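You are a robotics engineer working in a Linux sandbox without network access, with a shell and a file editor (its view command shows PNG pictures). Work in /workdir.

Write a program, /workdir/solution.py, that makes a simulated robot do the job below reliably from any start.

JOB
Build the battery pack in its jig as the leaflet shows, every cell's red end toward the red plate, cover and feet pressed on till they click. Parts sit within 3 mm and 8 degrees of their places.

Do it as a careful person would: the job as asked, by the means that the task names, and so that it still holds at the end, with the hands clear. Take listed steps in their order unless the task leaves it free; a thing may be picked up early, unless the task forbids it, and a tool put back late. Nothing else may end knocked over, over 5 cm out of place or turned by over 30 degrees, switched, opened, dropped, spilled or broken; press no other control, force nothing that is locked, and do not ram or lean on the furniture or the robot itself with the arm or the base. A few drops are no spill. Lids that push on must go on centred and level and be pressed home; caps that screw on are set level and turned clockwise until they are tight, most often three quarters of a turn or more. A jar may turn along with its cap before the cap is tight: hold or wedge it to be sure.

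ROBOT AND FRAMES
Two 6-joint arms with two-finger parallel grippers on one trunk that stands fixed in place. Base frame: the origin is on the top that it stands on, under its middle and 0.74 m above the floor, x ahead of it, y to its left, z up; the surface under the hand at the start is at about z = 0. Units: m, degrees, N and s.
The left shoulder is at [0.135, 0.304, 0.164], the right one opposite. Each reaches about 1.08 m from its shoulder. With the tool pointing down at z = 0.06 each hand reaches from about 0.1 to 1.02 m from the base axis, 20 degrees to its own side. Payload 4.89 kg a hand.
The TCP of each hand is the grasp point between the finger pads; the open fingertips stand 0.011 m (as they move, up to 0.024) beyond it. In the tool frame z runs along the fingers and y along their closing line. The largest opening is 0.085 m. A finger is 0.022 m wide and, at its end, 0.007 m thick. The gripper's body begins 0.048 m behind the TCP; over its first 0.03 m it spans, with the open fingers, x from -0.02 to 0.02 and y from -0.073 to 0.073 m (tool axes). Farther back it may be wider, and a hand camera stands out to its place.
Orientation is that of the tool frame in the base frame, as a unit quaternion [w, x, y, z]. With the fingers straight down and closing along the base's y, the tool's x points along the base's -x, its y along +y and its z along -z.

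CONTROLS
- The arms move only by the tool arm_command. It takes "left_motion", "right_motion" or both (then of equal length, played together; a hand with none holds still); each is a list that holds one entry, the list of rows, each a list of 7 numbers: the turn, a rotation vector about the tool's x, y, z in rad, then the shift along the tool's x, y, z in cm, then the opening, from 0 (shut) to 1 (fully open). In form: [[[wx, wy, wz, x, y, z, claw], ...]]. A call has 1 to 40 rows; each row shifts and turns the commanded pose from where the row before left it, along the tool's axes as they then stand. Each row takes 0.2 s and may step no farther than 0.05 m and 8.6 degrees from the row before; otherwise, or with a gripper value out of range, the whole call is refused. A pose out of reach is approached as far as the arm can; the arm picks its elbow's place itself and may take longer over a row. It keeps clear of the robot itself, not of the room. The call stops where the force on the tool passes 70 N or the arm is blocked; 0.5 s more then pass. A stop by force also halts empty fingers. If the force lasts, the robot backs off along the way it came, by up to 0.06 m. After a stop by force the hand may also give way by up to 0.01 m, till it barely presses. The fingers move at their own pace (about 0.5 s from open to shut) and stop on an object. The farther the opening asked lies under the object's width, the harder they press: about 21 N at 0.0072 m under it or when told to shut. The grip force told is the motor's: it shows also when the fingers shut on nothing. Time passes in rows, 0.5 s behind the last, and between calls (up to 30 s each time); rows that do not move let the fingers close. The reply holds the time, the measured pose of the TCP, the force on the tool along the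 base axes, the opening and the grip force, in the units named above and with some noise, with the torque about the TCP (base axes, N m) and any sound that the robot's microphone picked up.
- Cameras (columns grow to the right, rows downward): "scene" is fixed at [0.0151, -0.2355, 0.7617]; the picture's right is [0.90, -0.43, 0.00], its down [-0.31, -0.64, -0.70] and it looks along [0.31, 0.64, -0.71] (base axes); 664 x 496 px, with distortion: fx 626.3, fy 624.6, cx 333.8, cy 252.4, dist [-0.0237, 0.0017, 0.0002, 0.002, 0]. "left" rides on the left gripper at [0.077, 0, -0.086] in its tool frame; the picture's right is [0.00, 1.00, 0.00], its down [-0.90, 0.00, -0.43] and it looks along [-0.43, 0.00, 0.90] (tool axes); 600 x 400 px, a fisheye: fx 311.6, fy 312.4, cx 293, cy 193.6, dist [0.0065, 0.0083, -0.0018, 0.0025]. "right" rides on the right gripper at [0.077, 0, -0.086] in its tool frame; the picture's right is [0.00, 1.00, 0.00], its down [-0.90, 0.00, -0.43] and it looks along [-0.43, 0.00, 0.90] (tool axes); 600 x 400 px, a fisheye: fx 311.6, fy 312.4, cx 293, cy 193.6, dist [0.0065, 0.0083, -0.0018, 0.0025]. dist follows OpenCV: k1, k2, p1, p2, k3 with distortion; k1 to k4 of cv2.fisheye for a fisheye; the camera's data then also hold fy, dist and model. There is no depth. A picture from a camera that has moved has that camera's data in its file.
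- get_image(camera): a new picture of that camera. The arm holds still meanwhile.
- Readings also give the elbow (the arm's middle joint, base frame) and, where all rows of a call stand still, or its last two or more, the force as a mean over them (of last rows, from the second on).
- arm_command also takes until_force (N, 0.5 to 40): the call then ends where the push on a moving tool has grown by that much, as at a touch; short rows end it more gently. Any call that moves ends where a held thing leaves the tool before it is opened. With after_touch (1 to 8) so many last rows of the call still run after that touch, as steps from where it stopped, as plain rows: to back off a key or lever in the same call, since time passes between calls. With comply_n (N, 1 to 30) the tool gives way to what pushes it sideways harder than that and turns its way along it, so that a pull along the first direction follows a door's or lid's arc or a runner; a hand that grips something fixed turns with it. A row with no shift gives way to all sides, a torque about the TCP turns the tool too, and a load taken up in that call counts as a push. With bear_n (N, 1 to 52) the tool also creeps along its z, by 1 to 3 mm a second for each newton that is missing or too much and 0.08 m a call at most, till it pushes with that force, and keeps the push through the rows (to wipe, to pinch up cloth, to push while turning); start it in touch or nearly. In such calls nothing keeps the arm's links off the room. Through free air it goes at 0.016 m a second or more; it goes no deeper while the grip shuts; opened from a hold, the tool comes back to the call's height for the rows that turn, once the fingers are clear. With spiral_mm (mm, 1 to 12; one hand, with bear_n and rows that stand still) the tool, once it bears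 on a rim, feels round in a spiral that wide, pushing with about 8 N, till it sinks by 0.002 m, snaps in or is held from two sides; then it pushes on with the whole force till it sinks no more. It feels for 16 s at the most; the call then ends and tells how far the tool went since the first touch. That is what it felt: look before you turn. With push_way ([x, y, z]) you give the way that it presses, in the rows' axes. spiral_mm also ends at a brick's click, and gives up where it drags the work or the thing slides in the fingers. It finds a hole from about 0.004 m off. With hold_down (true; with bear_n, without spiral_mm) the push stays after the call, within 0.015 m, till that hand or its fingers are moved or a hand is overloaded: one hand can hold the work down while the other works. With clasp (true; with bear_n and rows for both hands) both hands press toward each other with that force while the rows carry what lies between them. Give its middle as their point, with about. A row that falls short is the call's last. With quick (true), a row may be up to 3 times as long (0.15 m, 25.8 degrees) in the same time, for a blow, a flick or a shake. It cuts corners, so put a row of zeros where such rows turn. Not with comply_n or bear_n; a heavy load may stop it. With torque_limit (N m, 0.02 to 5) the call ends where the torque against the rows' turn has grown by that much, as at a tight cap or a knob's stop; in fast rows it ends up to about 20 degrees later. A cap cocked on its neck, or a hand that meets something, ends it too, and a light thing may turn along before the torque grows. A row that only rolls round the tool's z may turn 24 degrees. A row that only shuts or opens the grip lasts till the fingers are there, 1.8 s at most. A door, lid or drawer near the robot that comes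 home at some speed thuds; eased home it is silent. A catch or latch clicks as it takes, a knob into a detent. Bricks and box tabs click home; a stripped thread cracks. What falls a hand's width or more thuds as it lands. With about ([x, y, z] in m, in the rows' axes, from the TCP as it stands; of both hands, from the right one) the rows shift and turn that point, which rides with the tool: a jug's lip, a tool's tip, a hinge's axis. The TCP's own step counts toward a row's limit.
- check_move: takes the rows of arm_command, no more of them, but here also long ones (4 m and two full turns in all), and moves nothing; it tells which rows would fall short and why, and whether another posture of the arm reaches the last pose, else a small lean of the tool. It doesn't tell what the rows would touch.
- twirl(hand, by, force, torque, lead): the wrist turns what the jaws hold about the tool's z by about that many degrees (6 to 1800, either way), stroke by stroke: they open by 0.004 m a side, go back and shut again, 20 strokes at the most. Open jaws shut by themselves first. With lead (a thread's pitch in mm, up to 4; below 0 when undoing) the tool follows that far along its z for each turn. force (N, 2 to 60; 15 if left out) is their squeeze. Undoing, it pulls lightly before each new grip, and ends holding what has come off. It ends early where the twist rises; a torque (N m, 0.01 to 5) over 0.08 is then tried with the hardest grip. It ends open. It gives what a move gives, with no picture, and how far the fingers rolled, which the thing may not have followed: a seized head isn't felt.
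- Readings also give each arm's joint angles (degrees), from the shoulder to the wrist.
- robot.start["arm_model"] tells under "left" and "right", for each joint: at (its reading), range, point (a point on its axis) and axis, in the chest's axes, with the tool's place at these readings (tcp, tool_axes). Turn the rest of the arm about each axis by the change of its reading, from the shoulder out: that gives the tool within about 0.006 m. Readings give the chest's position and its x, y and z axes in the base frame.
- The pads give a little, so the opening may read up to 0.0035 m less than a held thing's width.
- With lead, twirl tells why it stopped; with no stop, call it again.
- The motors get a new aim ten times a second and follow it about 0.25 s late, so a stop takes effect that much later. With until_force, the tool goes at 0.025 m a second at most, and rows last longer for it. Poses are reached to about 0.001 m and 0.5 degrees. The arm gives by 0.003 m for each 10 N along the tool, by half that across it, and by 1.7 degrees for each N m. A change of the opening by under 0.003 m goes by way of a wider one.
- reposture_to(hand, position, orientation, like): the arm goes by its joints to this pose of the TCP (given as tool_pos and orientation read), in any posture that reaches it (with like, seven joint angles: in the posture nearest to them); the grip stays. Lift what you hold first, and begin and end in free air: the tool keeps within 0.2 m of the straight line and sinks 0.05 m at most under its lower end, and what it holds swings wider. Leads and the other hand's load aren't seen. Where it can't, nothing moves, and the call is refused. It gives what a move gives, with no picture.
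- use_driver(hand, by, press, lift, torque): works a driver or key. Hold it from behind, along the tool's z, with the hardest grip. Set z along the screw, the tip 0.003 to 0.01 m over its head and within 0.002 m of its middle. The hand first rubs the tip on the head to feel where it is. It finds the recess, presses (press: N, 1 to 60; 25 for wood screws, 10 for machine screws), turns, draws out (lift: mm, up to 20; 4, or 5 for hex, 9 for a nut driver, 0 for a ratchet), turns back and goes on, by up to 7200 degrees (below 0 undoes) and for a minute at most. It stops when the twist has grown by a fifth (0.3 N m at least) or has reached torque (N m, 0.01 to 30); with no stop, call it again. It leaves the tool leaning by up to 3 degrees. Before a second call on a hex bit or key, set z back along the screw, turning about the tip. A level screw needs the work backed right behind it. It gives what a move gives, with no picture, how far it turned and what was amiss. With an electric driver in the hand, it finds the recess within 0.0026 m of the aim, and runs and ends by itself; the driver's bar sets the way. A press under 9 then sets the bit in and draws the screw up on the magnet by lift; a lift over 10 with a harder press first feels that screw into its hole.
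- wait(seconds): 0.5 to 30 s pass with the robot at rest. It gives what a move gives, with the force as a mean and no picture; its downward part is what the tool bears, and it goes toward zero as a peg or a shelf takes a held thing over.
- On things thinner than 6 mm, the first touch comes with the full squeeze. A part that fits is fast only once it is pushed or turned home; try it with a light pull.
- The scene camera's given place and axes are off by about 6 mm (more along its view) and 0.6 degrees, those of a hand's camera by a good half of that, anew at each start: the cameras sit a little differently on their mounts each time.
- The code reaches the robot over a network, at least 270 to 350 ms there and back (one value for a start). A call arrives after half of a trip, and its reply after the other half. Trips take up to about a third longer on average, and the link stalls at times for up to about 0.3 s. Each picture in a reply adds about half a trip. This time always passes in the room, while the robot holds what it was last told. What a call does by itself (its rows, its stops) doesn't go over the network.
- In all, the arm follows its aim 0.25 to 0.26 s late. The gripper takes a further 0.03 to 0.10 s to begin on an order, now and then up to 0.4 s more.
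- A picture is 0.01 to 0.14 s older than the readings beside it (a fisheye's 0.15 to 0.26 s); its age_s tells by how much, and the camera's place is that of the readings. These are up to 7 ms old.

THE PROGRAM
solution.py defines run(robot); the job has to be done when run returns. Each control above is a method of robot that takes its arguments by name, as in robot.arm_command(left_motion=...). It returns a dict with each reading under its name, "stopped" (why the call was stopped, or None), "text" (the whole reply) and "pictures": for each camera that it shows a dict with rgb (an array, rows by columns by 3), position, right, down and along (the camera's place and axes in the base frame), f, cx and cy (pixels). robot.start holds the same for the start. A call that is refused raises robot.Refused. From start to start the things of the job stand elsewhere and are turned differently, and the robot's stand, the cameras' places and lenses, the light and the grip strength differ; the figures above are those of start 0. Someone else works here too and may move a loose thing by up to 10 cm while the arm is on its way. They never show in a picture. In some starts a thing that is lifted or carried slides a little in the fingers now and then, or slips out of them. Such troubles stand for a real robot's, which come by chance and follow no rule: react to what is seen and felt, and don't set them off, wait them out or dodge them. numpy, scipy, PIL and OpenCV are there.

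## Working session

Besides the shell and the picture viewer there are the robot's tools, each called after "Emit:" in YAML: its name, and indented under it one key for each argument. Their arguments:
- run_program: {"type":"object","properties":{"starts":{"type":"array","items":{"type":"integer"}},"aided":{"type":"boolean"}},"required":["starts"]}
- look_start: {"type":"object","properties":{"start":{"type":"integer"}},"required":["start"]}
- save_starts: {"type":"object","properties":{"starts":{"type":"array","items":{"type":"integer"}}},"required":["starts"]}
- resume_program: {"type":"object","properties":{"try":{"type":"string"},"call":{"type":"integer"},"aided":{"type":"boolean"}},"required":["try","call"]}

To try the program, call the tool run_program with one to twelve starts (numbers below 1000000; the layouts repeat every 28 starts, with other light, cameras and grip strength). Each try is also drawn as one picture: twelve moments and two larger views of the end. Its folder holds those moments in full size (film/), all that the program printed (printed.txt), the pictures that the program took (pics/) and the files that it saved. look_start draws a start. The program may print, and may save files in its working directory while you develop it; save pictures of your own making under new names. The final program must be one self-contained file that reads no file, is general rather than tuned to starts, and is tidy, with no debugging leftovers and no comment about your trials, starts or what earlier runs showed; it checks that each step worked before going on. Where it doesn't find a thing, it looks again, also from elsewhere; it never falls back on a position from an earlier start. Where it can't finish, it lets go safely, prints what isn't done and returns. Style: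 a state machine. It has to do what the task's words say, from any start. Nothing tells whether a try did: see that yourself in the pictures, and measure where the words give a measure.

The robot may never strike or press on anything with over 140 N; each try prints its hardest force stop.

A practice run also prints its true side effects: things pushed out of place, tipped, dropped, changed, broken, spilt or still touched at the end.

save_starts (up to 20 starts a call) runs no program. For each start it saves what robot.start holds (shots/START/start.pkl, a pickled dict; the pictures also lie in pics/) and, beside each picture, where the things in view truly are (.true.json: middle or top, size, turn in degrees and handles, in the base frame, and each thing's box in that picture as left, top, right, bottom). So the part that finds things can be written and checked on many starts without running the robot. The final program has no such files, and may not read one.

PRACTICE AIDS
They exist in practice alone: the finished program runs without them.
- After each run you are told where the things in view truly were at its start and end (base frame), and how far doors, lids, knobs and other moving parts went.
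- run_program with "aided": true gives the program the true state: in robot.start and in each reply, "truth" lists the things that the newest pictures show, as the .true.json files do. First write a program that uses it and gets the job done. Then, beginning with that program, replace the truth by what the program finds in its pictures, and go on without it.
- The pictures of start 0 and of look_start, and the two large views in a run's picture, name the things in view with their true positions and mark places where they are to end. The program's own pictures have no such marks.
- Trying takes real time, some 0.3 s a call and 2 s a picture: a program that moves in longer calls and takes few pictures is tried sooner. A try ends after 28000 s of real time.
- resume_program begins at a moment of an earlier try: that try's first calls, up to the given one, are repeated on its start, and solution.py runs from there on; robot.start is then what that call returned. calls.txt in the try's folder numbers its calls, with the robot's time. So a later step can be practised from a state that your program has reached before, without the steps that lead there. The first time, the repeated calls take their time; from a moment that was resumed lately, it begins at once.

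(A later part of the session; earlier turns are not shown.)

Emit:
run_program:
  starts: [3,4,5,6,7,12]
  aided: true

```text
start 3: the program ran to its end; ended at 235 s after 103 calls; force stops 0; side effects: none; picture: runs/015_start3/film.png
truly, at the start (base frame, m): black contact plate middle [0.34, 0.459, 0.013], turned 20.0 degrees; blue contact plate middle [0.265, 0.432, 0.013], turned 20.0 degrees; yellow contact plate middle [0.378, 0.473, 0.013], turned 20.0 degrees; red contact plate middle [0.303, 0.445, 0.013], turned 20.0 degrees; green protection board middle [0.409, 0.225, 0.016], turned -92.0 degrees; white thermal fuse middle [0.415, 0.487, 0.013], turned -70.0 degrees; teal lithium cell middle [0.354, 0.325, 0.013], turned -2.0 degrees; teal lithium cell middle [0.352, 0.286, 0.013], turned -2.0 degrees; teal lithium cell middle [0.351, 0.247, 0.013], turned 178.0 degrees; teal lithium cell middle [0.349, 0.208, 0.013], turned -2.0 degrees; teal lithium cell middle [0.347, 0.169, 0.013], turned 178.0 degrees; teal lithium cell middle [0.346, 0.13, 0.013], turned -2.0 degrees; pack cover middle [0.473, 0.216, 0.009], turned -91.0 degrees; pack foot middle [0.496, 0.376, 0.006], turned -100.0 degrees; pack foot middle [0.486, 0.502, 0.006], turned -89.0 degrees; contact rack middle [0.34, 0.459, 0.005], turned -70.0 degrees
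truly, at the end (base frame, m): black contact plate middle [0.236, 0.329, 0.018], turned 90.0 degrees; blue contact plate middle [0.236, 0.256, 0.018], turned 90.0 degrees; yellow contact plate middle [0.236, 0.184, 0.018], turned 90.0 degrees; red contact plate middle [0.237, 0.111, 0.018], turned 90.0 degrees; green protection board middle [0.409, 0.225, 0.016], turned -92.0 degrees; white thermal fuse middle [0.415, 0.487, 0.013], turned -70.0 degrees; teal lithium cell middle [0.354, 0.325, 0.013], turned -2.0 degrees; teal lithium cell middle [0.352, 0.286, 0.013], turned -2.0 degrees; teal lithium cell middle [0.351, 0.247, 0.013], turned 178.0 degrees; teal lithium cell middle [0.349, 0.208, 0.013], turned -2.0 degrees; teal lithium cell middle [0.347, 0.169, 0.013], turned 178.0 degrees; teal lithium cell middle [0.346, 0.13, 0.013], turned -2.0 degrees; pack cover middle [0.473, 0.216, 0.009], turned -91.0 degrees; pack foot middle [0.486, 0.502, 0.006], turned -89.0 degrees; lower pack shell middle [0.24, 0.22, 0.014], turned -90.0 degrees; cell rest middle [0.365, 0.227, 0.005], turned -92.0 degrees
TROUBLE blue plate 102 Trouble('the right arm was stopped: stopped in row 1 (right hand): the held thing left the tool; the commanded pose is now the measured one')

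start 4: the program ran to its end; ended at 701 s after 353 calls; force stops 0; side effects: none; picture: runs/015_start4/film.png
truly, at the start (base frame, m): black contact plate middle [0.34, 0.409, 0.013], turned -5.0 degrees; blue contact plate middle [0.26, 0.417, 0.013], turned -5.0 degrees; yellow contact plate middle [0.38, 0.406, 0.013], turned -5.0 degrees; red contact plate middle [0.3, 0.413, 0.013], turned -5.0 degrees; green protection board middle [0.402, 0.215, 0.016], turned -86.0 degrees; white thermal fuse middle [0.42, 0.402, 0.013], turned -95.0 degrees; teal lithium cell middle [0.336, 0.308, 0.013], turned 4.0 degrees; teal lithium cell middle [0.339, 0.269, 0.013], turned 4.0 degrees; teal lithium cell middle [0.342, 0.23, 0.013], turned -176.0 degrees; teal lithium cell middle [0.345, 0.191, 0.013], turned 4.0 degrees; teal lithium cell middle [0.348, 0.152, 0.013], turned -176.0 degrees; teal lithium cell middle [0.35, 0.113, 0.013], turned 4.0 degrees; pack cover middle [0.473, 0.218, 0.009], turned -91.0 degrees; pack foot middle [0.358, 0.519, 0.006], turned -114.0 degrees; pack foot middle [0.489, 0.44, 0.006], turned -79.0 degrees; contact rack middle [0.34, 0.409, 0.005], turned -95.0 degrees
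truly, at the end (base frame, m): black contact plate middle [0.236, 0.33, 0.018], turned -90.0 degrees; yellow contact plate middle [0.236, 0.184, 0.018], turned -90.0 degrees; red contact plate middle [0.236, 0.111, 0.018], turned -90.0 degrees; green protection board middle [0.261, 0.256, 0.02], turned -90.0 degrees; teal lithium cell middle [0.248, 0.147, 0.018], turned -90.0 degrees; teal lithium cell middle [0.226, 0.293, 0.018], turned -90.0 degrees; teal lithium cell middle [0.248, 0.22, 0.018], turned -90.0 degrees; teal lithium cell middle [0.225, 0.221, 0.018], turned -90.0 degrees; teal lithium cell middle [0.248, 0.293, 0.018], turned -90.0 degrees; teal lithium cell middle [0.226, 0.147, 0.018], turned -90.0 degrees; pack cover middle [0.24, 0.22, 0.025], turned -90.0 degrees; pack foot middle [0.232, 0.122, 0.036], turned -70.0 degrees; pack foot middle [0.232, 0.318, 0.036], turned -104.0 degrees; green main board middle [0.445, -0.3, 0.018], turned -90.0 degrees; netbook leaflet middle [0.614, -0.28, 0.133], turned -90.0 degrees; board rest middle [0.445, -0.3, 0.006], turned -90.0 degrees
done

start 5: the program ran to its end; ended at 551 s after 265 calls; force stops 0; side effects: none; picture: runs/015_start5/film.png
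truly, at the start (base frame, m): black contact plate middle [0.346, 0.442, 0.013], turned 20.0 degrees; blue contact plate middle [0.271, 0.414, 0.013], turned 20.0 degrees; yellow contact plate middle [0.383, 0.456, 0.013], turned 20.0 degrees; red contact plate middle [0.308, 0.428, 0.013], turned 20.0 degrees; green protection board middle [0.396, 0.24, 0.016], turned -88.0 degrees; white thermal fuse middle [0.421, 0.47, 0.013], turned -70.0 degrees; teal lithium cell middle [0.333, 0.335, 0.013], turned 2.0 degrees; teal lithium cell middle [0.335, 0.296, 0.013], turned 2.0 degrees; teal lithium cell middle [0.336, 0.257, 0.013], turned -178.0 degrees; teal lithium cell middle [0.338, 0.218, 0.013], turned 2.0 degrees; teal lithium cell middle [0.339, 0.179, 0.013], turned -178.0 degrees; teal lithium cell middle [0.341, 0.14, 0.013], turned 2.0 degrees; pack cover middle [0.468, 0.22, 0.009], turned -92.0 degrees; pack foot middle [0.475, 0.384, 0.006], turned -87.0 degrees; pack foot middle [0.476, 0.446, 0.006], turned -114.0 degrees; contact rack middle [0.346, 0.442, 0.005], turned -70.0 degrees
truly, at the end (base frame, m): black contact plate middle [0.236, 0.33, 0.018], turned 90.0 degrees; blue contact plate middle [0.237, 0.257, 0.018], turned 90.0 degrees; yellow contact plate middle [0.237, 0.184, 0.018], turned 90.0 degrees; red contact plate middle [0.237, 0.111, 0.018], turned 90.0 degrees; green protection board middle [0.261, 0.255, 0.02], turned -90.0 degrees; white thermal fuse middle [0.261, 0.152, 0.018], turned -90.0 degrees; teal lithium cell middle [0.248, 0.147, 0.018], turned -90.0 degrees; teal lithium cell middle [0.226, 0.293, 0.018], turned -90.0 degrees; teal lithium cell middle [0.247, 0.22, 0.018], turned -90.0 degrees; teal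 lithium cell middle [0.338, 0.218, 0.013], turned 2.0 degrees; teal lithium cell middle [0.248, 0.293, 0.018], turned -90.0 degrees; teal lithium cell middle [0.341, 0.14, 0.013], turned 2.0 degrees; pack cover middle [0.468, 0.22, 0.009], turned -92.0 degrees; pack foot middle [0.475, 0.384, 0.006], turned -87.0 degrees; pack foot middle [0.476, 0.446, 0.006], turned -114.0 degrees; cell rest middle [0.352, 0.238, 0.005], turned -88.0 degrees
TROUBLE front cell 2 264 Trouble('the right arm was stopped: stopped in row 2 (right hand): the held thing left the tool; the commanded pose is now the measured one')

start 6: the program ran to its end; ended at 744 s after 390 calls; force stops 0; side effects: none; picture: runs/015_start6/film.png
truly, at the start (base frame, m): black contact plate middle [0.319, 0.465, 0.013], turned -18.0 degrees; blue contact plate middle [0.243, 0.489, 0.013], turned -18.0 degrees; yellow contact plate middle [0.358, 0.453, 0.013], turned -18.0 degrees; red contact plate middle [0.281, 0.477, 0.013], turned -18.0 degrees; green protection board middle [0.405, 0.247, 0.016], turned -94.0 degrees; white thermal fuse middle [0.396, 0.441, 0.013], turned -108.0 degrees; teal lithium cell middle [0.353, 0.348, 0.013], turned -4.0 degrees; teal lithium cell middle [0.35, 0.309, 0.013], turned -4.0 degrees; teal lithium cell middle [0.348, 0.27, 0.013], turned 176.0 degrees; teal lithium cell middle [0.345, 0.231, 0.013], turned -4.0 degrees; teal lithium cell middle [0.342, 0.192, 0.013], turned 176.0 degrees; teal lithium cell middle [0.339, 0.154, 0.013], turned -4.0 degrees; pack cover middle [0.472, 0.22, 0.009], turned -90.0 degrees; pack foot middle [0.47, 0.372, 0.006], turned -93.0 degrees; pack foot middle [0.459, 0.401, 0.006],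 turned -93.0 degrees; contact rack middle [0.319, 0.465, 0.005], turned -108.0 degrees
truly, at the end (base frame, m): black contact plate middle [0.236, 0.329, 0.018], turned -90.0 degrees; blue contact plate middle [0.236, 0.257, 0.018], turned -90.0 degrees; yellow contact plate middle [0.237, 0.184, 0.018], turned -90.0 degrees; red contact plate middle [0.237, 0.11, 0.018], turned -90.0 degrees; green protection board middle [0.261, 0.255, 0.02], turned -90.0 degrees; white thermal fuse middle [0.261, 0.152, 0.018], turned -90.0 degrees; teal lithium cell middle [0.247, 0.22, 0.018], turned -90.0 degrees; teal lithium cell middle [0.247, 0.147, 0.018], turned -90.0 degrees; teal lithium cell middle [0.226, 0.293, 0.018], turned -90.0 degrees; teal lithium cell middle [0.226, 0.22, 0.018], turned -90.0 degrees; teal lithium cell middle [0.248, 0.293, 0.018], turned -90.0 degrees; teal lithium cell middle [0.226, 0.148, 0.018], turned -90.0 degrees; pack cover middle [0.24, 0.22, 0.025], turned -90.0 degrees; pack foot middle [0.232, 0.318, 0.036], turned -116.0 degrees; pack foot middle [0.232, 0.122, 0.036], turned -43.0 degrees; green main board middle [0.445, -0.3, 0.018], turned -90.0 degrees
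done

start 7: the program ran to its end; ended at 789 s after 421 calls; force stops 0; side effects: none; picture: runs/015_start7/film.png
truly, at the start (base frame, m): black contact plate middle [0.341, 0.443, 0.013], turned 1.0 degrees; blue contact plate middle [0.261, 0.442, 0.013], turned 1.0 degrees; yellow contact plate middle [0.381, 0.444, 0.013], turned 1.0 degrees; red contact plate middle [0.301, 0.442, 0.013], turned 1.0 degrees; green protection board middle [0.388, 0.256, 0.016], turned -87.0 degrees; white thermal fuse middle [0.421, 0.444, 0.013], turned -89.0 degrees; teal lithium cell middle [0.325, 0.35, 0.013], turned 3.0 degrees; teal lithium cell middle [0.327, 0.312, 0.013], turned 3.0 degrees; teal lithium cell middle [0.329, 0.273, 0.013], turned -177.0 degrees; teal lithium cell middle [0.33, 0.234, 0.013], turned 3.0 degrees; teal lithium cell middle [0.332, 0.195, 0.013], turned -177.0 degrees; teal lithium cell middle [0.334, 0.156, 0.013], turned 3.0 degrees; pack cover middle [0.452, 0.248, 0.009], turned -92.0 degrees; pack foot middle [0.475, 0.406, 0.006], turned -62.0 degrees; pack foot middle [0.438, 0.512, 0.006], turned -66.0 degrees; contact rack middle [0.341, 0.443, 0.005], turned -89.0 degrees
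truly, at the end (base frame, m): red contact plate middle [0.237, 0.111, 0.018], turned -90.0 degrees; green protection board middle [0.262, 0.255, 0.02], turned -90.0 degrees; teal lithium cell middle [0.247, 0.147, 0.018], turned -90.0 degrees; teal lithium cell middle [0.226, 0.293, 0.018], turned -90.0 degrees; teal lithium cell middle [0.248, 0.22, 0.018], turned -90.0 degrees; teal lithium cell middle [0.226, 0.22, 0.018], turned -90.0 degrees; teal lithium cell middle [0.248, 0.293, 0.018], turned -90.0 degrees; teal lithium cell middle [0.226, 0.148, 0.018], turned -90.0 degrees; pack cover middle [0.24, 0.22, 0.025], turned -90.0 degrees; pack foot middle [0.232, 0.318, 0.036], turned -85.0 degrees; pack foot middle [0.232, 0.122, 0.036], turned -148.0 degrees; green main board middle [0.445, -0.3, 0.018], turned -90.0 degrees; netbook leaflet middle [0.614, -0.28, 0.133], turned -90.0 degrees; board rest middle [0.445, -0.3, 0.006], turned -90.0 degrees; blue netbook chassis middle [0.288, -0.3, 0.014], turned -90.0 degrees; blower fan middle [0.378, -0.098, 0.005], turned -86.0 degrees
done

start 12: the program ran to its end; ended at 352 s after 140 calls; force stops 0; side effects: bp blue plate is still touched; picture: runs/015_start12/film.png
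truly, at the start (base frame, m): black contact plate middle [0.276, 0.658, 0.013], turned -16.0 degrees; blue contact plate middle [0.199, 0.679, 0.013], turned -16.0 degrees; yellow contact plate middle [0.314, 0.647, 0.013], turned -16.0 degrees; red contact plate middle [0.237, 0.668, 0.013], turned -16.0 degrees; green protection board middle [0.4, 0.396, 0.016], turned -82.0 degrees; white thermal fuse middle [0.353, 0.636, 0.013], turned -106.0 degrees; teal lithium cell middle [0.329, 0.485, 0.013], turned 8.0 degrees; teal lithium cell middle [0.334, 0.446, 0.013], turned 8.0 degrees; teal lithium cell middle [0.339, 0.408, 0.013], turned -172.0 degrees; teal lithium cell middle [0.345, 0.369, 0.013], turned 8.0 degrees; teal lithium cell middle [0.35, 0.33, 0.013], turned -172.0 degrees; teal lithium cell middle [0.355, 0.292, 0.013], turned 8.0 degrees; pack cover middle [0.472, 0.42, 0.009], turned -90.0 degrees; pack foot middle [0.437, 0.625, 0.006], turned -56.0 degrees; pack foot middle [0.489, 0.674, 0.006], turned -113.0 degrees; netbook leaflet middle [0.614, -0.08, 0.133], turned -90.0 degrees
truly, at the end (base frame, m): black contact plate middle [0.236, 0.529, 0.018], turned 90.0 degrees; blue contact plate middle [0.197, 0.68, 0.013], turned -16.0 degrees; yellow contact plate middle [0.236, 0.384, 0.018], turned 90.0 degrees; red contact plate middle [0.236, 0.311, 0.018], turned 90.0 degrees; green protection board middle [0.4, 0.396, 0.016], turned -82.0 degrees; white thermal fuse middle [0.352, 0.636, 0.013], turned -106.0 degrees; teal lithium cell middle [0.329, 0.485, 0.013], turned 8.0 degrees; teal lithium cell middle [0.334, 0.446, 0.013], turned 8.0 degrees; teal lithium cell middle [0.339, 0.408, 0.013], turned -172.0 degrees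; teal lithium cell middle [0.345, 0.369, 0.013], turned 8.0 degrees; teal lithium cell middle [0.35, 0.33, 0.013], turned -172.0 degrees; teal lithium cell middle [0.355, 0.292, 0.013], turned 8.0 degrees; pack cover middle [0.472, 0.42, 0.009], turned -90.0 degrees; pack foot middle [0.437, 0.625, 0.006], turned -56.0 degrees; pack foot middle [0.489, 0.674, 0.006], turned -113.0 degrees; contact rack middle [0.275, 0.657, 0.005], turned -106.0 degrees
TROUBLE blue plate 139 Trouble('the part is not between the fingers')
```

```bash
cd /workdir; for s in 3 5 12; do echo "--- $s"; grep -v "^\[{" runs/015_start$s/out.txt | grep -B4 -m1 -A0 "^ *File\|^Traceback\|line [0-9]*, in" | cut -c1-200; tail -9 runs/015_start$s/log.txt | cut -c1-215; done
```

```text
--- 3
  seated [ 0.1 -0.2  0.6 -4.2  2.1 -9.8] 0.85 0.86 [('yellow c', [-1, 0, 0], 0, 90.0)] []
blue plate right hover [-0.1 -0.4 -0.9] 1.0 0.88 [('blue con', [-1, 0, 0], 0, 20.0)]
  w 0.0052 in hand [  1.3   0.2  -0.5  -0.5 -29.9   2.1] 0.4 0.68 jig 8 [ 0. -0.] [('blue con', [0, 0, 0], 0, 90.0)]
^^^^^^^^^^^^^^^^^^^^^^^^^^^^^^^^^^^^^^^^^^^^^^^^^^^^^^^^^^^^^^^^^^^^^^^^^^^^^^^^
  File "solution.py", line 346, in settle
97 arm_command {'right_motion': 4} t 226.6 pos [0.2652, 0.4315, 0.0493] F [-0.1, -0.4, -0.1] None T [-0.04, 0.0, 0.01] w 0.0052 24.0 None []
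98 arm_command {'right_motion': 3} t 228.0 pos [0.2649, 0.4314, 0.079] F [-0.1, -0.3, -0.5] None T [0.01, 0.03, 0.01] w 0.0052 23.7 None []
== 98 CARRY blue plate
99 arm_command {'right_motion': 12} t 231.2 pos [0.2354, 0.2567, 0.0793] F [-0.1, 0.2, 0.6] [-0.28, -0.15, -0.25] T [0.0, 0.03, -0.02] w 0.0052 23.7 None []
100 get_image {'camera': 'right'} 
== 100 INSERT blue plate
101 arm_command {'right_motion': 5} t 233.6 pos [0.2355, 0.2566, 0.0572] F [-0.1, 0.6, -1.1] [0.31, -0.31, -0.04] T [0.01, -0.03, -0.02] w 0.0 20.9 None []
102 arm_command {'right_motion': 2} t 234.6 pos [0.2355, 0.2566, 0.0572] F [-0.5, -0.4, -0.5] None T [-0.01, -0.01, -0.02] w 0.0 21.5 stopped in row 1 (right hand): the held thing left the tool; the commanded pose i
103 get_image {'camera': 'right'} 
--- 5
  seated [  0.    0.1  -0.4 -23.4   0.3  -8. ] 0.69 0.95 [('teal lit', [0, 0, 0], 7, -90.0)] [('bla', 4)]
front cell 2 right hover [ 0.1 -0.1  2. ] 1.0 0.96 [('teal lit', [0, 0, 0], 0, 2.0)]
lide(raised(arm.aim, CLEAR_HEIGHT + part.kind.half[2] - part.pose[2, 3] - 0.012), step=0.01, rest=0)
    ~~~~~~~~~^^^^^^^^^^^^^^^^^^^^^^^^^^^^^^^^^^^^^^^^^^^^^^^^^^^^^^^^^^^^^^^^^^^^^^^^^^^^^^^^^^^^^^^^^^^^^^^^
  File "solution.py", line 333, in slide
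258 arm_command {'right_motion': 15} t 541.5 pos [0.3369, 0.2194, 0.0738] F [0.4, -0.1, -0.1] [0.43, 0.13, -0.15] T [-0.03, 0.01, 0.01] w 0.0753 0.0 None []
259 get_image {'camera': 'right'} 
== 259 GRASP front cell 2
260 arm_command {'right_motion': 4} t 543.7 pos [0.3377, 0.2185, 0.0492] F [0.6, 0.0, -0.2] None T [0.0, 0.02, 0.0] w 0.0753 0.0 None []
261 arm_command {'right_motion': 4, 'until_force': 6} t 545.4 pos [0.3377, 0.219, 0.0335] F [0.0, -0.1, -0.3] None T [-0.02, 0.02, -0.02] w 0.0753 0.1 None []
262 arm_command {'right_motion': 3} t 547.1 pos [0.3377, 0.219, 0.0339] F [-0.4, 0.2, 0.6] [-0.05, -0.13, 0.34] T [0.02, -0.02, 0.03] w 0.0648 35.7 None []
263 arm_command {'right_motion': 4} t 548.8 pos [0.3377, 0.2189, 0.0457] F [-0.8, -0.2, 0.5] None T [0.02, 0.01, 0.02] w 0.0542 0.0 None []
264 arm_command {'right_motion': 3} t 550.0 pos [0.3378, 0.219, 0.0502] F [0.0, -0.1, 1.3] None T [-0.03, 0.01, 0.0] w 0.0 28.6 stopped in row 2 (right hand): the held thing left the tool; the commanded pose is now 
265 get_image {'camera': 'right'} 
--- 12
blue plate left hover [ -0.3   0.6 -24. ] 1.0 0.75 [('blue con', [0, 0, 0], 0, -16.0)]
un
    try: job.run(state); builtins.print('done')
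         ~~~~~~~^^^^^^^
  File "solution.py", line 1068, in run
132 arm_command {'left_motion': 2} t 342.3 pos [0.1955, 0.6759, 0.0459] F [0.1, 0.0, 1.0] None T [-0.02, 0.0, 0.05] w 0.0179 0.0 None []
133 arm_command {'left_motion': 2} t 343.5 pos [0.1955, 0.6759, 0.0459] F [0.4, 0.2, -0.4] None T [0.0, -0.02, 0.02] w 0.0179 0.1 None []
134 arm_command {'left_motion': 2} t 344.7 pos [0.1955, 0.6759, 0.0459] F [0.0, 0.7, 0.5] None T [-0.03, 0.01, 0.04] w 0.0179 0.1 None []
135 arm_command {'left_motion': 2} t 345.9 pos [0.1955, 0.6759, 0.0458] F [-0.1, -0.6, -0.1] None T [-0.01, -0.03, -0.01] w 0.0179 0.1 None []
136 arm_command {'left_motion': 2} t 347.1 pos [0.1955, 0.6759, 0.0458] F [0.1, 0.3, -0.1] None T [0.01, -0.01, 0.0] w 0.0179 0.0 None []
137 arm_command {'left_motion': 2} t 348.3 pos [0.1955, 0.6759, 0.0458] F [-0.2, 0.2, 0.5] None T [0.04, 0.04, 0.0] w 0.0179 0.0 None []
138 arm_command {'left_motion': 2} t 349.6 pos [0.1955, 0.6759, 0.0459] F [0.1, 0.9, -1.2] None T [-0.01, -0.01, -0.01] w 0.0179 0.0 None []
139 arm_command {'left_motion': 3} t 351.3 pos [0.1952, 0.6761, 0.0472] F [0.5, -1.2, 3.4] [-0.1, -0.28, 3.36] T [-0.02, 0.0, 0.01] w 0.0 33.1 None []
140 get_image {'camera': 'left'} 
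```

```bash
cd /workdir; ls; wc -l src/*.py dev/*.py | tail -50; cat src/a_geometry.py
```

```text
dev
pics
runs
shots
solution.py
src
start0
view
   149 src/a_geometry.py
   212 src/b_arm.py
   202 src/c_vision.py
   233 src/d_parts.py
   167 src/e_planner.py
    69 src/f_bench.py
   242 src/g_job.py
    49 dev/base0.py
     6 dev/build.py
    34 dev/cam0.py
  1274 dev/core.py
    24 dev/fake.py
    66 dev/hook.py
   112 dev/kin0.py
    15 dev/kinbot.py
     8 dev/sub.py
    15 dev/t1.py
    20 dev/t10.py
    14 dev/t11.py
    35 dev/t12.py
    29 dev/t13.py
     8 dev/t14.py
     9 dev/t2.py
    40 dev/t3.py
    31 dev/t4.py
    24 dev/t5.py
    25 dev/t6.py
    46 dev/t7.py
    11 dev/t8.py
     6 dev/t9.py
     7 dev/u1.py
    18 dev/u2.py
    38 dev/u3.py
    13 dev/u4.py
     7 dev/u5.py
     6 dev/v1.py
    11 dev/v2.py
     6 dev/v3.py
    19 dev/v4.py
    19 dev/v5.py
    31 dev/vis.py
     6 dev/x.py
  3356 total
"""Builds the six-cell battery pack in its jig, as the leaflet shows.

Poses are 4 x 4 matrices in metres; the dimensions of parts are written in millimetres.
"""
from dataclasses import dataclass, field
from enum import Enum, auto
from itertools import product

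import cv2
import numpy as np
from scipy.ndimage import gaussian_filter1d
from scipy.optimize import least_squares
from scipy.spatial.transform import Rotation

MM = 0.001
X, Y, Z = np.eye(3)


class Trouble(Exception):
    """A step did not go as planned."""


# ---------------------------------------------------------------- geometry

def shift(offset):
    offset = np.asarray(offset, float)
    pose = np.tile(np.eye(4), offset.shape[:-1] + (1, 1))
    pose[..., :3, 3] = offset
    return pose


def twist(step):
    """The pose of a shift (first three numbers) and a rotation vector (last three)."""
    step = np.asarray(step, float)
    pose = shift(step[..., :3])
    pose[..., :3, :3] = Rotation.from_rotvec(step[..., 3:]).as_matrix()
    return pose


def untwist(pose):
    return np.concatenate([pose[..., :3, 3], Rotation.from_matrix(pose[..., :3, :3]).as_rotvec()], -1)


def turn(axis, degrees):
    vector = np.radians(np.asarray(degrees, float))[..., None] * axis
    return twist(np.concatenate([0 * vector, vector], -1))


def inverse(pose):
    back = pose.copy()
    back[..., :3, :3] = np.swapaxes(pose[..., :3, :3], -1, -2)
    back[..., :3, 3] = -(pose[..., :3, :3] * pose[..., :3, 3:]).sum(-2)
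    return back


def carry(pose, points):
    return np.asarray(points) @ pose[:3, :3].T + pose[:3, 3]


def nudge(pose, step):
    """Shifts a pose and turns it about its own origin, both along the base axes."""
    return shift(pose[:3, 3]) @ twist(step) @ shift(-pose[:3, 3]) @ pose


def difference(goal, pose):
    """The step that nudges pose onto goal."""
    angles = Rotation.from_matrix(goal[:3, :3] @ pose[:3, :3].T).as_rotvec()
    return np.r_[goal[:3, 3] - pose[:3, 3], angles]


def raised(pose, height):
    return shift(np.asarray(height)[..., None] * Z) @ pose


def norm(vectors):
    return np.linalg.norm(vectors, axis=-1)


def unit(vectors):
    return vectors / (norm(vectors)[..., None] + 1e-12)


def dot(a, b):
    return (a * b).sum(-1)


def capsule_gaps(first, second):
    """Gaps between capsules, each given as (one end, other end, radius)."""
    (a0, a1, ra), (b0, b1, rb) = first, second
    u, v, w = a1 - a0, b1 - b0, a0 - b0
    uu, vv, uv, uw, vw = dot(u, u), dot(v, v), dot(u, v), dot(u, w), dot(v, w)
    s = np.clip((uv * vw - uw * vv) / (uu * vv - uv * uv + 1e-12), 0, 1)
    t = np.clip((uv * s + vw) / vv, 0, 1)
    s = np.clip((uv * t - uw) / uu, 0, 1)
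    return norm(w + u * s[..., None] - v * t[..., None]) - ra - rb


class Boxes:
    """A set of oriented boxes; the poses may have leading batch axes."""
    SIGNS = np.array(list(product((-1, 1), repeat=3)))

    def __init__(self, poses, halves):
        self.poses, self.halves = poses, halves

    @classmethod
    def spanning(cls, *spans):
        """Boxes given as (x from, x to, y from, y to, z from, z to) in millimetres."""
        spans = np.array(spans, float).reshape(-1, 3, 2) * MM
        return cls(shift(spans.mean(-1)), abs(spans[..., 1] - spans[..., 0]) / 2)

    def __add__(self, other):
        return Boxes(np.concatenate([self.poses, other.poses]), np.concatenate([self.halves, other.halves]))

    def at(self, pose):
        return Boxes(pose[..., None, :, :] @ self.poses, self.halves)

    def grown(self, margin):
        return Boxes(self.poses, self.halves + margin)

    def corners(self):
        local = self.SIGNS * self.halves[:, None]
        points = local @ np.swapaxes(self.poses[..., :3, :3], -1, -2) + self.poses[..., None, :3, 3]
        return points.reshape(points.shape[:-3] + (-1, 3))

    def gap(self, other):
        """A lower bound of the distance to another set; negative where they overlap."""
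        relative = inverse(other.poses) @ self.poses[..., None, :, :]
        axes, offset = relative[..., :3, :3], relative[..., :3, 3]
        mine, theirs = self.halves[:, None], other.halves
        along_theirs = abs(offset) - theirs - (abs(axes) * mine[..., None, :]).sum(-1)
        along_mine = abs((axes * offset[..., None]).sum(-2)) - mine - (abs(axes) * theirs[..., None]).sum(-2)
        return np.maximum(along_theirs.max(-1), along_mine.max(-1)).min((-1, -2))

    def local(self, points):
        return np.einsum('...mi,mij->...mj', points[..., None, :] - self.poses[:, :3, 3], self.poses[:, :3, :3])

    def distance(self, points):
        beyond = abs(self.local(points)) - self.halves
        return (norm(np.maximum(beyond, 0)) + np.minimum(beyond.max(-1), 0)).min(-1)

    def hide(self, eye, points):
        """Which points have a box between them and the eye."""
        start = self.local(eye)
        way = self.local(points) - start + 1e-12
        a, b = (-self.halves - start) / way, (self.halves - start) / way
        enters, leaves = np.minimum(a, b).max(-1), np.maximum(a, b).min(-1)
        return ((0 < enters) & (enters < leaves) & (enters < 1)).any(-1)
```

```bash
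cd /workdir; cat src/b_arm.py
```

```text
# ---------------------------------------------------------------- arms

WIDEST = 0.085
DOWN = turn(Y, 180)
CAMERA = np.array([0.077, 0, -0.086])
CLAW_WIDTHS = ((0, 0.008, 0.0207, 0.0429, 0.0644, 0.0725, WIDEST), (0, 0.1, 0.25, 0.5, 0.75, 0.85, 1))
PARKED = {'left': (30, -15, 50, 35, 90, 30), 'right': (5, -20, 112, 92, 90, 5)}


def fingertip(opening):
    """How far the fingertips stand beyond the tool's centre point; they swing on an arc."""
    return np.sqrt(0.0575 ** 2 - (opening / 2 - 0.0057) ** 2) - 0.0331


def hand_boxes(opening):
    inner, tip = opening / 2 / MM, fingertip(opening) / MM
    spans = [(-38, 38, -43, 43, -150, -62), (30, 98, -22, 22, -118, -80)]
    for side in (-1, 1):
        spans += [(-11, 11, side * inner, side * (inner + 7.5), tip - 19, tip),
                  (-11, 11, side * inner, side * (inner + 15), tip - 39, tip - 19),
                  (-20, 20, side * inner, side * (inner + 32), -80, tip - 39)]
    return Boxes.spanning(*spans)


class Linkage:
    """Closed-form kinematics of one arm, elbow up. Joints are in degrees and may come in batches."""
    UPPER, FORE, SIDE, WRIST, TOOL = 0.425, 0.392, 0.134, 0.1, 0.242
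    MOVING = [0, 1, 3, 4, 5, 6]
    # From the base to the fingers: each link's radius, and the radius that the robot keeps clear.
    RADII = np.array([75, 60, 60, 50, 55, 40, 42, 42, 42, 42, 24, 18, 18, 5, 5, 5, 5]) * MM
    GUARDS = np.array([92, 71, 70, 62, 67, 50, 66, 52, 52, 63, 25, 30, 30, 10, 10, 10, 10]) * MM
    OWN_PAIRS = np.array([(a, b) for a in range(6, 17) for b in range(6 if a > 9 else 4 if a > 6 else 3)]).T

    def __init__(self, start, side):
        model = start['arm_model'][side]
        self.base = np.array(start['chest position']) + model['point'][0]
        self.sign = -1 if side == 'left' else 1
        self.low, self.high = np.array(model['range'])[self.MOVING].T

    def plane(self, azimuth):
        """The arm's outward direction and the normal of the plane that it folds in."""
        c, s = np.cos(azimuth), np.sin(azimuth)
        return np.stack([c, s, 0 * c], -1), self.sign * np.stack([-s, c, 0 * c], -1)

    def skeleton(self, joints):
        """The plane's normal, the elbow, the three wrist points and the tool's pose."""
        a = np.radians(np.moveaxis(np.asarray(joints, float), -1, 0))
        out, normal = self.plane(self.sign * a[0])
        a = a[..., None]

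        def leaning(angle):
            return out * np.sin(angle) + Z * np.cos(angle)

        fold = np.pi / 2 + a[1] + a[2] - a[3]
        elbow = self.base + leaning(a[1]) * self.UPPER
        first = elbow + leaning(a[1] + a[2]) * self.FORE
        second = first + normal * self.SIDE
        third = second + leaning(fold) * self.WRIST
        z = leaning(fold + np.pi / 2) * np.sin(a[4]) + normal * np.cos(a[4])
        x = -leaning(fold) * np.cos(a[5]) - np.cross(z, leaning(fold)) * np.sin(self.sign * a[5])
        tool = shift(third + z * self.TOOL)
        tool[..., :3, :3] = np.stack([x, np.cross(z, x), z], -1)
        return normal, elbow, first, second, third, tool

    def tool(self, joints):
        return self.skeleton(joints)[-1]

    def joints(self, tool):
        """Not a number where the pose is out of reach."""
        x, z = tool[..., :3, 0], tool[..., :3, 2]
        third = tool[..., :3, 3] - z * self.TOOL - self.base
        with np.errstate(invalid='ignore'):
            azimuth = np.arctan2(third[..., 1], third[..., 0]) - self.sign * np.arcsin(self.SIDE / norm(third[..., :2]))
            out, normal = self.plane(azimuth)
            fold = np.arctan2(dot(z, out), z[..., 2]) % (2 * np.pi) - np.pi / 2
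            wrist = out * np.sin(fold)[..., None] + Z * np.cos(fold)[..., None]
            second = third - wrist * self.WRIST
            far, up = dot(second, out), second[..., 2]
            bend = np.arccos((far ** 2 + up ** 2 - self.UPPER ** 2 - self.FORE ** 2) / (2 * self.UPPER * self.FORE))
        lift = np.arctan2(far, up) - np.arctan2(self.FORE * np.sin(bend), self.UPPER + self.FORE * np.cos(bend))
        roll = np.arctan2(-dot(x, np.cross(z, wrist)), -dot(x, wrist))
        return np.degrees(np.stack([self.sign * azimuth, lift, bend, np.pi / 2 + lift + bend - fold,
                                    np.arccos(np.clip(dot(z, normal), -1, 1)), self.sign * roll], -1))

    def links(self, joints, opening):
        """The two ends of each link's capsule."""
        n, elbow, first, second, third, tool = self.skeleton(joints)
        base, wrist, z = self.base + 0 * n, unit(third - second), tool[..., :3, 2]
        half, tip = opening / 2, fingertip(opening)
        ends = [(base - Z * 0.16, base - Z * 0.13), (base - Z * 0.1, base + Z * 0.02),
                (base + n * 0.038, base + n * 0.158), (base + n * 0.138, elbow + n * 0.138),
                (elbow + n * 0.027, elbow + n * 0.147), (elbow + n * 0.007, first + n * 0.007),
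                (first - n * 0.013, first + n * 0.127), (second - wrist * 0.01, second + wrist * 0.11),
                (third - z * 0.02, third + z * 0.06)]
        hand = [((0, 0, -0.16), (0, 0, -0.085)), ((0.04, 0, -0.1), (0.08, 0, -0.095))]
        hand += [((0, s * 0.045, -0.075), (0, s * (half + 0.014), tip - 0.05)) for s in (-1, 1)]
        hand += [((x, s * (half + 0.004), tip - 0.04), (x, s * (half + 0.004), tip - 0.004))
                 for s in (-1, 1) for x in (-0.007, 0.007)]
        ends += [tuple(tool[..., :3, :] @ np.r_[point, 1] for point in pair) for pair in hand]
        return np.stack([a for a, _ in ends], -2), np.stack([b for _, b in ends], -2)

    def travel_left(self, joints):
        """The room left to the joints' ends and to a stretched or folded wrist or elbow, as a length."""
        spare = np.minimum(joints - self.low, self.high - joints).min(-1)
        spare = np.minimum(spare, np.minimum(joints[..., 2] - 12, 60 - abs(joints[..., 4] - 90)))
        return np.nan_to_num(spare, nan=-1000) * 0.003


class Link:
    """The line to the robot; keeps the newest readings and the clicks heard."""

    def __init__(self, robot):
        self.robot, self.readings, self.clicks = robot, robot.start, 0

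    def call(self, control, **arguments):
        try:
            reply = getattr(self.robot, control)(**arguments)
        except self.robot.Refused as refusal:
            raise Trouble(f'{control} was refused: {refusal}')
        if 'left_tool_pos' in reply:
            self.readings = reply
            self.clicks += any(sound in reply['text'].partition('heard:')[2] for sound in ('snap', 'click'))
        return reply


class Arm:
    """One arm with its gripper and camera."""

    def __init__(self, link, side):
        self.link, self.side = link, side
        self.linkage = Linkage(link.readings, side)
        self.camera = Camera(link.readings['pictures'][side])
        self.aim = self.pose
        self.opening = min(self.width, WIDEST)
        self.load = None

    def reading(self, name):
        return np.array(self.link.readings[f'{self.side}_{name}'], float)

    @property
    def pose(self):
        pose = shift(self.reading('tool_pos'))
        pose[:3, :3] = Rotation.from_quat(np.roll(self.reading('orientation'), -1)).as_matrix()
        return self.camera.stand @ pose

    @property
    def joints(self):
        return self.reading('joint angles')[Linkage.MOVING]

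    @property
    def width(self):
        return float(self.reading('gripper_width'))

    def rows(self, poses):
        poses = np.array([self.aim, *poses])
        steps = untwist(inverse(poses[:-1]) @ poses[1:])
        claw = np.full((len(steps), 1), np.interp(self.opening, *CLAW_WIDTHS))
        return np.hstack([steps[:, 3:], steps[:, :3] * 100, claw]).tolist()

    def play(self, poses, rest=0, free=True, **options):
        """Runs the tool through the poses. Returns why it was stopped, if it was."""
        poses = list(poses) + [poses[-1]] * rest
        for first in range(0, len(poses), 40):
            batch = poses[first:first + 40]
            reply = self.link.call('arm_command', **{f'{self.side}_motion': [self.rows(batch)]}, **options)
            error = difference(self.pose, batch[-1])
            if reply['stopped'] or norm(error[:3]) > 0.012:
                self.aim = self.pose
                return reply['stopped'] or 'the arm fell short'
            self.aim = nudge(batch[-1], error * (0.3 if free and rest else 0))
        return None

    def line(self, goal, step):
        way = difference(goal, self.aim)
        count = int(np.ceil(max(norm(way[:3]) / step, norm(way[3:]) / np.radians(6), 0.1)))
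        return [nudge(self.aim, way * (i + 1) / count) for i in range(count)]

    def follow(self, poses, rest=2):
        stopped = self.play(poses, rest)
        if stopped:
            raise Trouble(f'the {self.side} arm was stopped: {stopped}')

    def slide(self, goal, step=0.02, rest=2):
        self.follow(self.line(goal, step), rest)

    def feel(self, goal, force, step):
        """Moves in a straight line until the push has grown by force. Tells whether it has."""
        return self.play(self.line(goal, step), free=False, until_force=force) is not None

    def settle(self, goal, frame, slack):
        """Corrects the pose until its error lies within the slack along and about the frame's axes."""
        scatter = np.random.default_rng(0).normal(size=(14, 6)) * np.r_[[0.15 * MM] * 3, [0.001] * 3]
        for attempt, dither in enumerate(scatter):
            error = np.linalg.solve(looseness(frame, slack[:3], slack[3:]), difference(goal, self.pose))
            if abs(error).max() < 1 + attempt / 12:
                return
            self.slide(nudge(goal, dither), rest=1)

    def set_opening(self, opening):
        self.opening = float(np.clip(opening, 0, WIDEST))
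        self.play([self.aim], rest=2, free=False)

    def reaches(self, poses):
        """Asks the robot itself whether it would follow the poses."""
        reply = self.link.call('check_move', **{f'{self.side}_motion': [self.rows(poses)]})
        return 'fall short' not in reply['text']

    def picture(self):
        data = self.link.call('get_image', camera=self.side)['pictures'][self.side]
        return Picture(data, self.camera, hand_boxes(self.width).at(self.pose))
```

```bash
cd /workdir; cat src/c_vision.py
```

```text
# ---------------------------------------------------------------- pictures

# Log ratios of red and of blue to green, relative to the bench.
HUES = {'red': (1.05, -0.08), 'orange': (0.6, -0.6), 'yellow': (0.23, -1.04), 'green': (-0.35, -0.32),
        'teal': (-0.71, -0.11), 'blue': (-0.27, 0.55)}
# The mix of red, green and blue that steps up by about one at the edge of each colour.
MIXES = {'red': (1.6, -1.6, 0), 'yellow': (0.6, 0.6, -1.2), 'green': (-4, 8, -4), 'teal': (-2, 2, 0),
         'blue': (-1.3, -1, 2.3), 'white': (0.7, 0.7, 0.7), 'black': (-0.6, -0.6, -0.6)}


class Camera:
    """What is learnt about a camera: its colour of the bench, how it sits on its mount, and the
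    correction (stand) that makes the readings of its arm agree with those of the other."""

    def __init__(self, data):
        self.grey = np.median(data['rgb'].reshape(-1, 3), 0).astype(np.float32) + 4
        self.mount, self.stand = np.eye(4), np.eye(4)


class Picture:
    """A fisheye picture with its camera's pose; blind is what stands in the way."""

    def __init__(self, data, camera, blind):
        self.data, self.camera, self.blind = data, camera, blind
        self.rgb = data['rgb'].astype(np.float32) + 4
        u, _, vt = np.linalg.svd(np.column_stack([data['right'], data['down'], data['along']]))
        self.given = shift(data['position'])
        self.given[:3, :3] = u @ vt
        self.sightings = {}

    @property
    def pose(self):
        return self.camera.stand @ self.given @ self.camera.mount

    @property
    def eye(self):
        return self.pose[:3, 3]

    def pixel_size(self, point):
        return norm(point - self.eye) / self.data['f']

    def pixels(self, points):
        local, lens = carry(inverse(self.pose), points), self.data
        radius = norm(local[..., :2]) + 1e-12
        angle = np.arctan2(radius, local[..., 2])
        scale = angle * np.polyval([*lens['dist'][::-1], 1], angle ** 2) / radius
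        return local[..., :2] * scale[..., None] * (lens['f'], lens['fy']) + (lens['cx'], lens['cy'])

    def frames(self, points):
        size = np.array(self.rgb.shape[1::-1])
        pixels = self.pixels(points)
        return ((pixels > 3) & (pixels < size - 4)).all(-1) & (norm(pixels - size / 2) < 0.56 * size[0])

    def shows(self, points):
        return self.frames(points) & ~self.blind.grown(1.5 * MM).hide(self.eye, points)

    def colours(self, points):
        """The colours at a table (rows by columns) of points."""
        pixels = self.pixels(points).astype(np.float32)
        rgb = cv2.remap(self.rgb, pixels, None, cv2.INTER_CUBIC, borderMode=cv2.BORDER_REPLICATE)
        return rgb.clip(1) / self.camera.grey


def likeness(rgb, colour):
    """From 0 to 1, how much the colours look like the named one."""
    light = rgb.mean(-1)
    ratios = np.log(rgb[..., ::2] / rgb[..., 1:2])
    if colour in HUES:
        hue = np.array(HUES[colour])
        strength = ratios @ hue / dot(hue, hue)
        astray = np.arccos(np.clip(unit(ratios) @ unit(hue), -1, 1))
        return np.clip(strength / 0.8, 0, 1) * np.clip(2 - astray / 0.3, 0, 1) * (light > 0.15)
    plain = np.clip(2 - norm(ratios) / 0.22, 0, 1)
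    return plain * np.clip((light - 1.0) / 0.35 if colour == 'white' else (0.75 - light) / 0.45, 0, 1)


def sheet(frame, x_span, y_span, height, step):
    """A table of points on a level plane of the frame."""
    x, y = np.meshgrid(np.arange(*x_span, step), np.arange(*y_span, step), indexing='ij')
    return carry(frame, np.stack([x, y, np.full_like(x, height)], -1))


class Patch:
    """A piece of a part that has one colour: a box, an upright disc, or a sleeve round the part's y."""

    def __init__(self, colour, span, shape='box'):
        self.colour, self.shape, self.box = colour, shape, Boxes.spanning(span)
        self.centre, self.half = self.box.poses[0, :3, 3], self.box.halves[0]

    def border(self, eye):
        """The corners, in order, of the patch as seen from a point of the part's frame."""
        sight = unit(eye - self.centre)
        if self.shape == 'sleeve':
            angles = np.arctan2(sight[2], sight[0]) + np.linspace(-1.5, 1.5, 13)
            ring = [(np.cos(a), end, np.sin(a)) for end in (-1, 1) for a in angles[::end]]
            return self.centre + ring * self.half
        shape = Boxes.SIGNS
        if self.shape == 'disc':
            shape = np.array([(np.cos(a), np.sin(a), end) for end in (-1, 1) for a in np.arange(0, 6.2, 0.196)])
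        rays = self.centre + shape * self.half - eye
        flat = rays @ np.linalg.svd(sight[None])[2][1:].T / (rays @ sight)[:, None]
        return eye + rays[cv2.convexHull(np.float32(flat * 1000), returnPoints=False)[:, 0]]

    def outline(self, pose, eye):
        """Points along the border, and the outward direction at each."""
        ring = carry(pose, self.border(carry(inverse(pose), eye)))
        points, outward = [], []
        for a, b in zip(ring, np.roll(ring, -1, 0)):
            normal = np.cross(a - eye, b - eye)
            count = int(np.clip(round(norm(normal) / norm(a - eye) / (1.2 * MM)), 1, 24))
            points += [a + (b - a) * (i + 1) / (count + 1) for i in range(count)]
            outward += [unit(normal) * np.sign(normal @ (a - ring.mean(0)))] * count
        return np.array(points), np.array(outward)


def edge_profiles(kind, pose, picture, offsets, blind):
    """For each outline point of the part: how it moves with the pose, how strong an edge lies at each
    offset across the outline (none where it is out of sight), and whether it is in sight."""
    blur = 0.7 * picture.pixel_size(pose[:3, 3]) / (offsets[1] - offsets[0])
    for patch in kind.patches:
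        points, outward = patch.outline(pose, picture.eye)
        for other in kind.patches:
            if other is not patch and other.colour == patch.colour:
                free = ~other.box.at(pose).hide(picture.eye, 2 * (points + outward * MM) - picture.eye)
                points, outward = points[free], outward[free]
        if not len(points):
            continue
        seen = picture.shows(points - outward * MM) & picture.shows(points + outward * MM)
        if blind is not None:
            seen &= ~blind.hide(picture.eye, points - outward * 0.5 * MM)
        profile = picture.colours(points[:, None] + outward[:, None] * offsets[:, None]) @ MIXES[patch.colour]
        drop = -gaussian_filter1d(profile, blur, order=1, mode='nearest') * blur * 4.5
        strengths = np.clip(drop / np.maximum(drop.max(1, keepdims=True), 0.45), 0, 1) * seen[:, None]
        yield np.hstack([outward, np.cross(points - pose[:3, 3], outward)]), strengths, seen


@dataclass
class Match:
    """A fitted pose, the share of the outline that is in sight, and the share of that which was found."""
    pose: np.ndarray
    seen: float
    found: float


def fit(kind, start, pictures, spread, blind=None):
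    """Moves the part's model onto the edges in the pictures.

    The columns of spread are the ways that the part may be off, one standard deviation each.
    """
    pose, total = start, np.zeros(spread.shape[1])
    pixel = min(picture.pixel_size(pose[:3, 3]) for picture in pictures)
    slack = 2 * np.hypot(norm(spread[:3]).max(), norm(spread[3:]).max() * kind.half.max())
    random = np.random.default_rng(0)
    for coarse in (True, False, False):
        reach = 4 * pixel + coarse * min(slack, 0.015)
        offsets = np.arange(-reach, reach, pixel / 4)
        profiles = [profile for picture in pictures for profile in edge_profiles(kind, pose, picture, offsets, blind)]
        motions, strengths, seen = map(np.concatenate, zip(*profiles))
        if seen.sum() < 10:
            return Match(start, 0, 0)
        motions, strengths, step = motions[seen] @ spread, strengths[seen], 0 * total
        if coarse:
            scatter = np.eye(len(step))
            for blur in (10, 7, 5, 4, 3, 2):
                trials = random.multivariate_normal(step, scatter, 500)
                blurred = gaussian_filter1d(strengths, blur) * (1 + blur / 4)
                worth = strength_at(blurred, offsets, trials @ motions.T).mean(-1) - 0.003 * dot(trials, trials)
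                best = trials[np.argsort(-worth)[:40]]
                step, scatter = best[:10].mean(0), np.cov(best.T) + 1e-3 * np.eye(len(step))
        for _ in range(6):
            expected = motions @ step
            near = strengths * np.exp(-((offsets - expected[:, None]) / (2.5 * pixel)) ** 2)
            peaks = np.clip(near - 0.7 * near.max(1, keepdims=True), 0, None) * strengths + 1e-9
            edges = peaks @ offsets / peaks.sum(1)
            weights = near.max(1) ** 2 / (1 + ((edges - expected) / pixel) ** 2) / pixel ** 2
            step = np.linalg.solve(motions.T * weights @ motions + np.eye(len(step)),
                                   motions.T * weights @ edges - total)
        total = total + step
        pose = nudge(start, spread @ total)
    return Match(pose, seen.mean(), strength_at(strengths, offsets, motions @ step).mean())


def tint(kind, pose, picture):
    """From 0 to 1, how well the inside of the part's first patch has its colour."""
    patch = kind.patches[0]
    points, outward = patch.outline(pose, picture.eye)
    points = points - outward * np.clip(patch.half[0] * 0.8, 0, 4 * MM)
    points = points[picture.shows(points)]
    return likeness(picture.colours(points[None]), patch.colour).mean() if len(points) else 0.0


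def strength_at(strengths, offsets, where):
    index = np.rint((where - offsets[0]) / (offsets[1] - offsets[0])).astype(int)
    return strengths[np.arange(len(strengths)), index.clip(0, len(offsets) - 1)]


def looseness(frame, millimetres, degrees):
    """The spread of a pose along and about the axes of a frame."""
    spread = np.kron(np.eye(2), frame[:3, :3]) * np.r_[np.array(millimetres) * MM, np.radians(degrees)]
    return spread[:, norm(spread.T) > 0]
```

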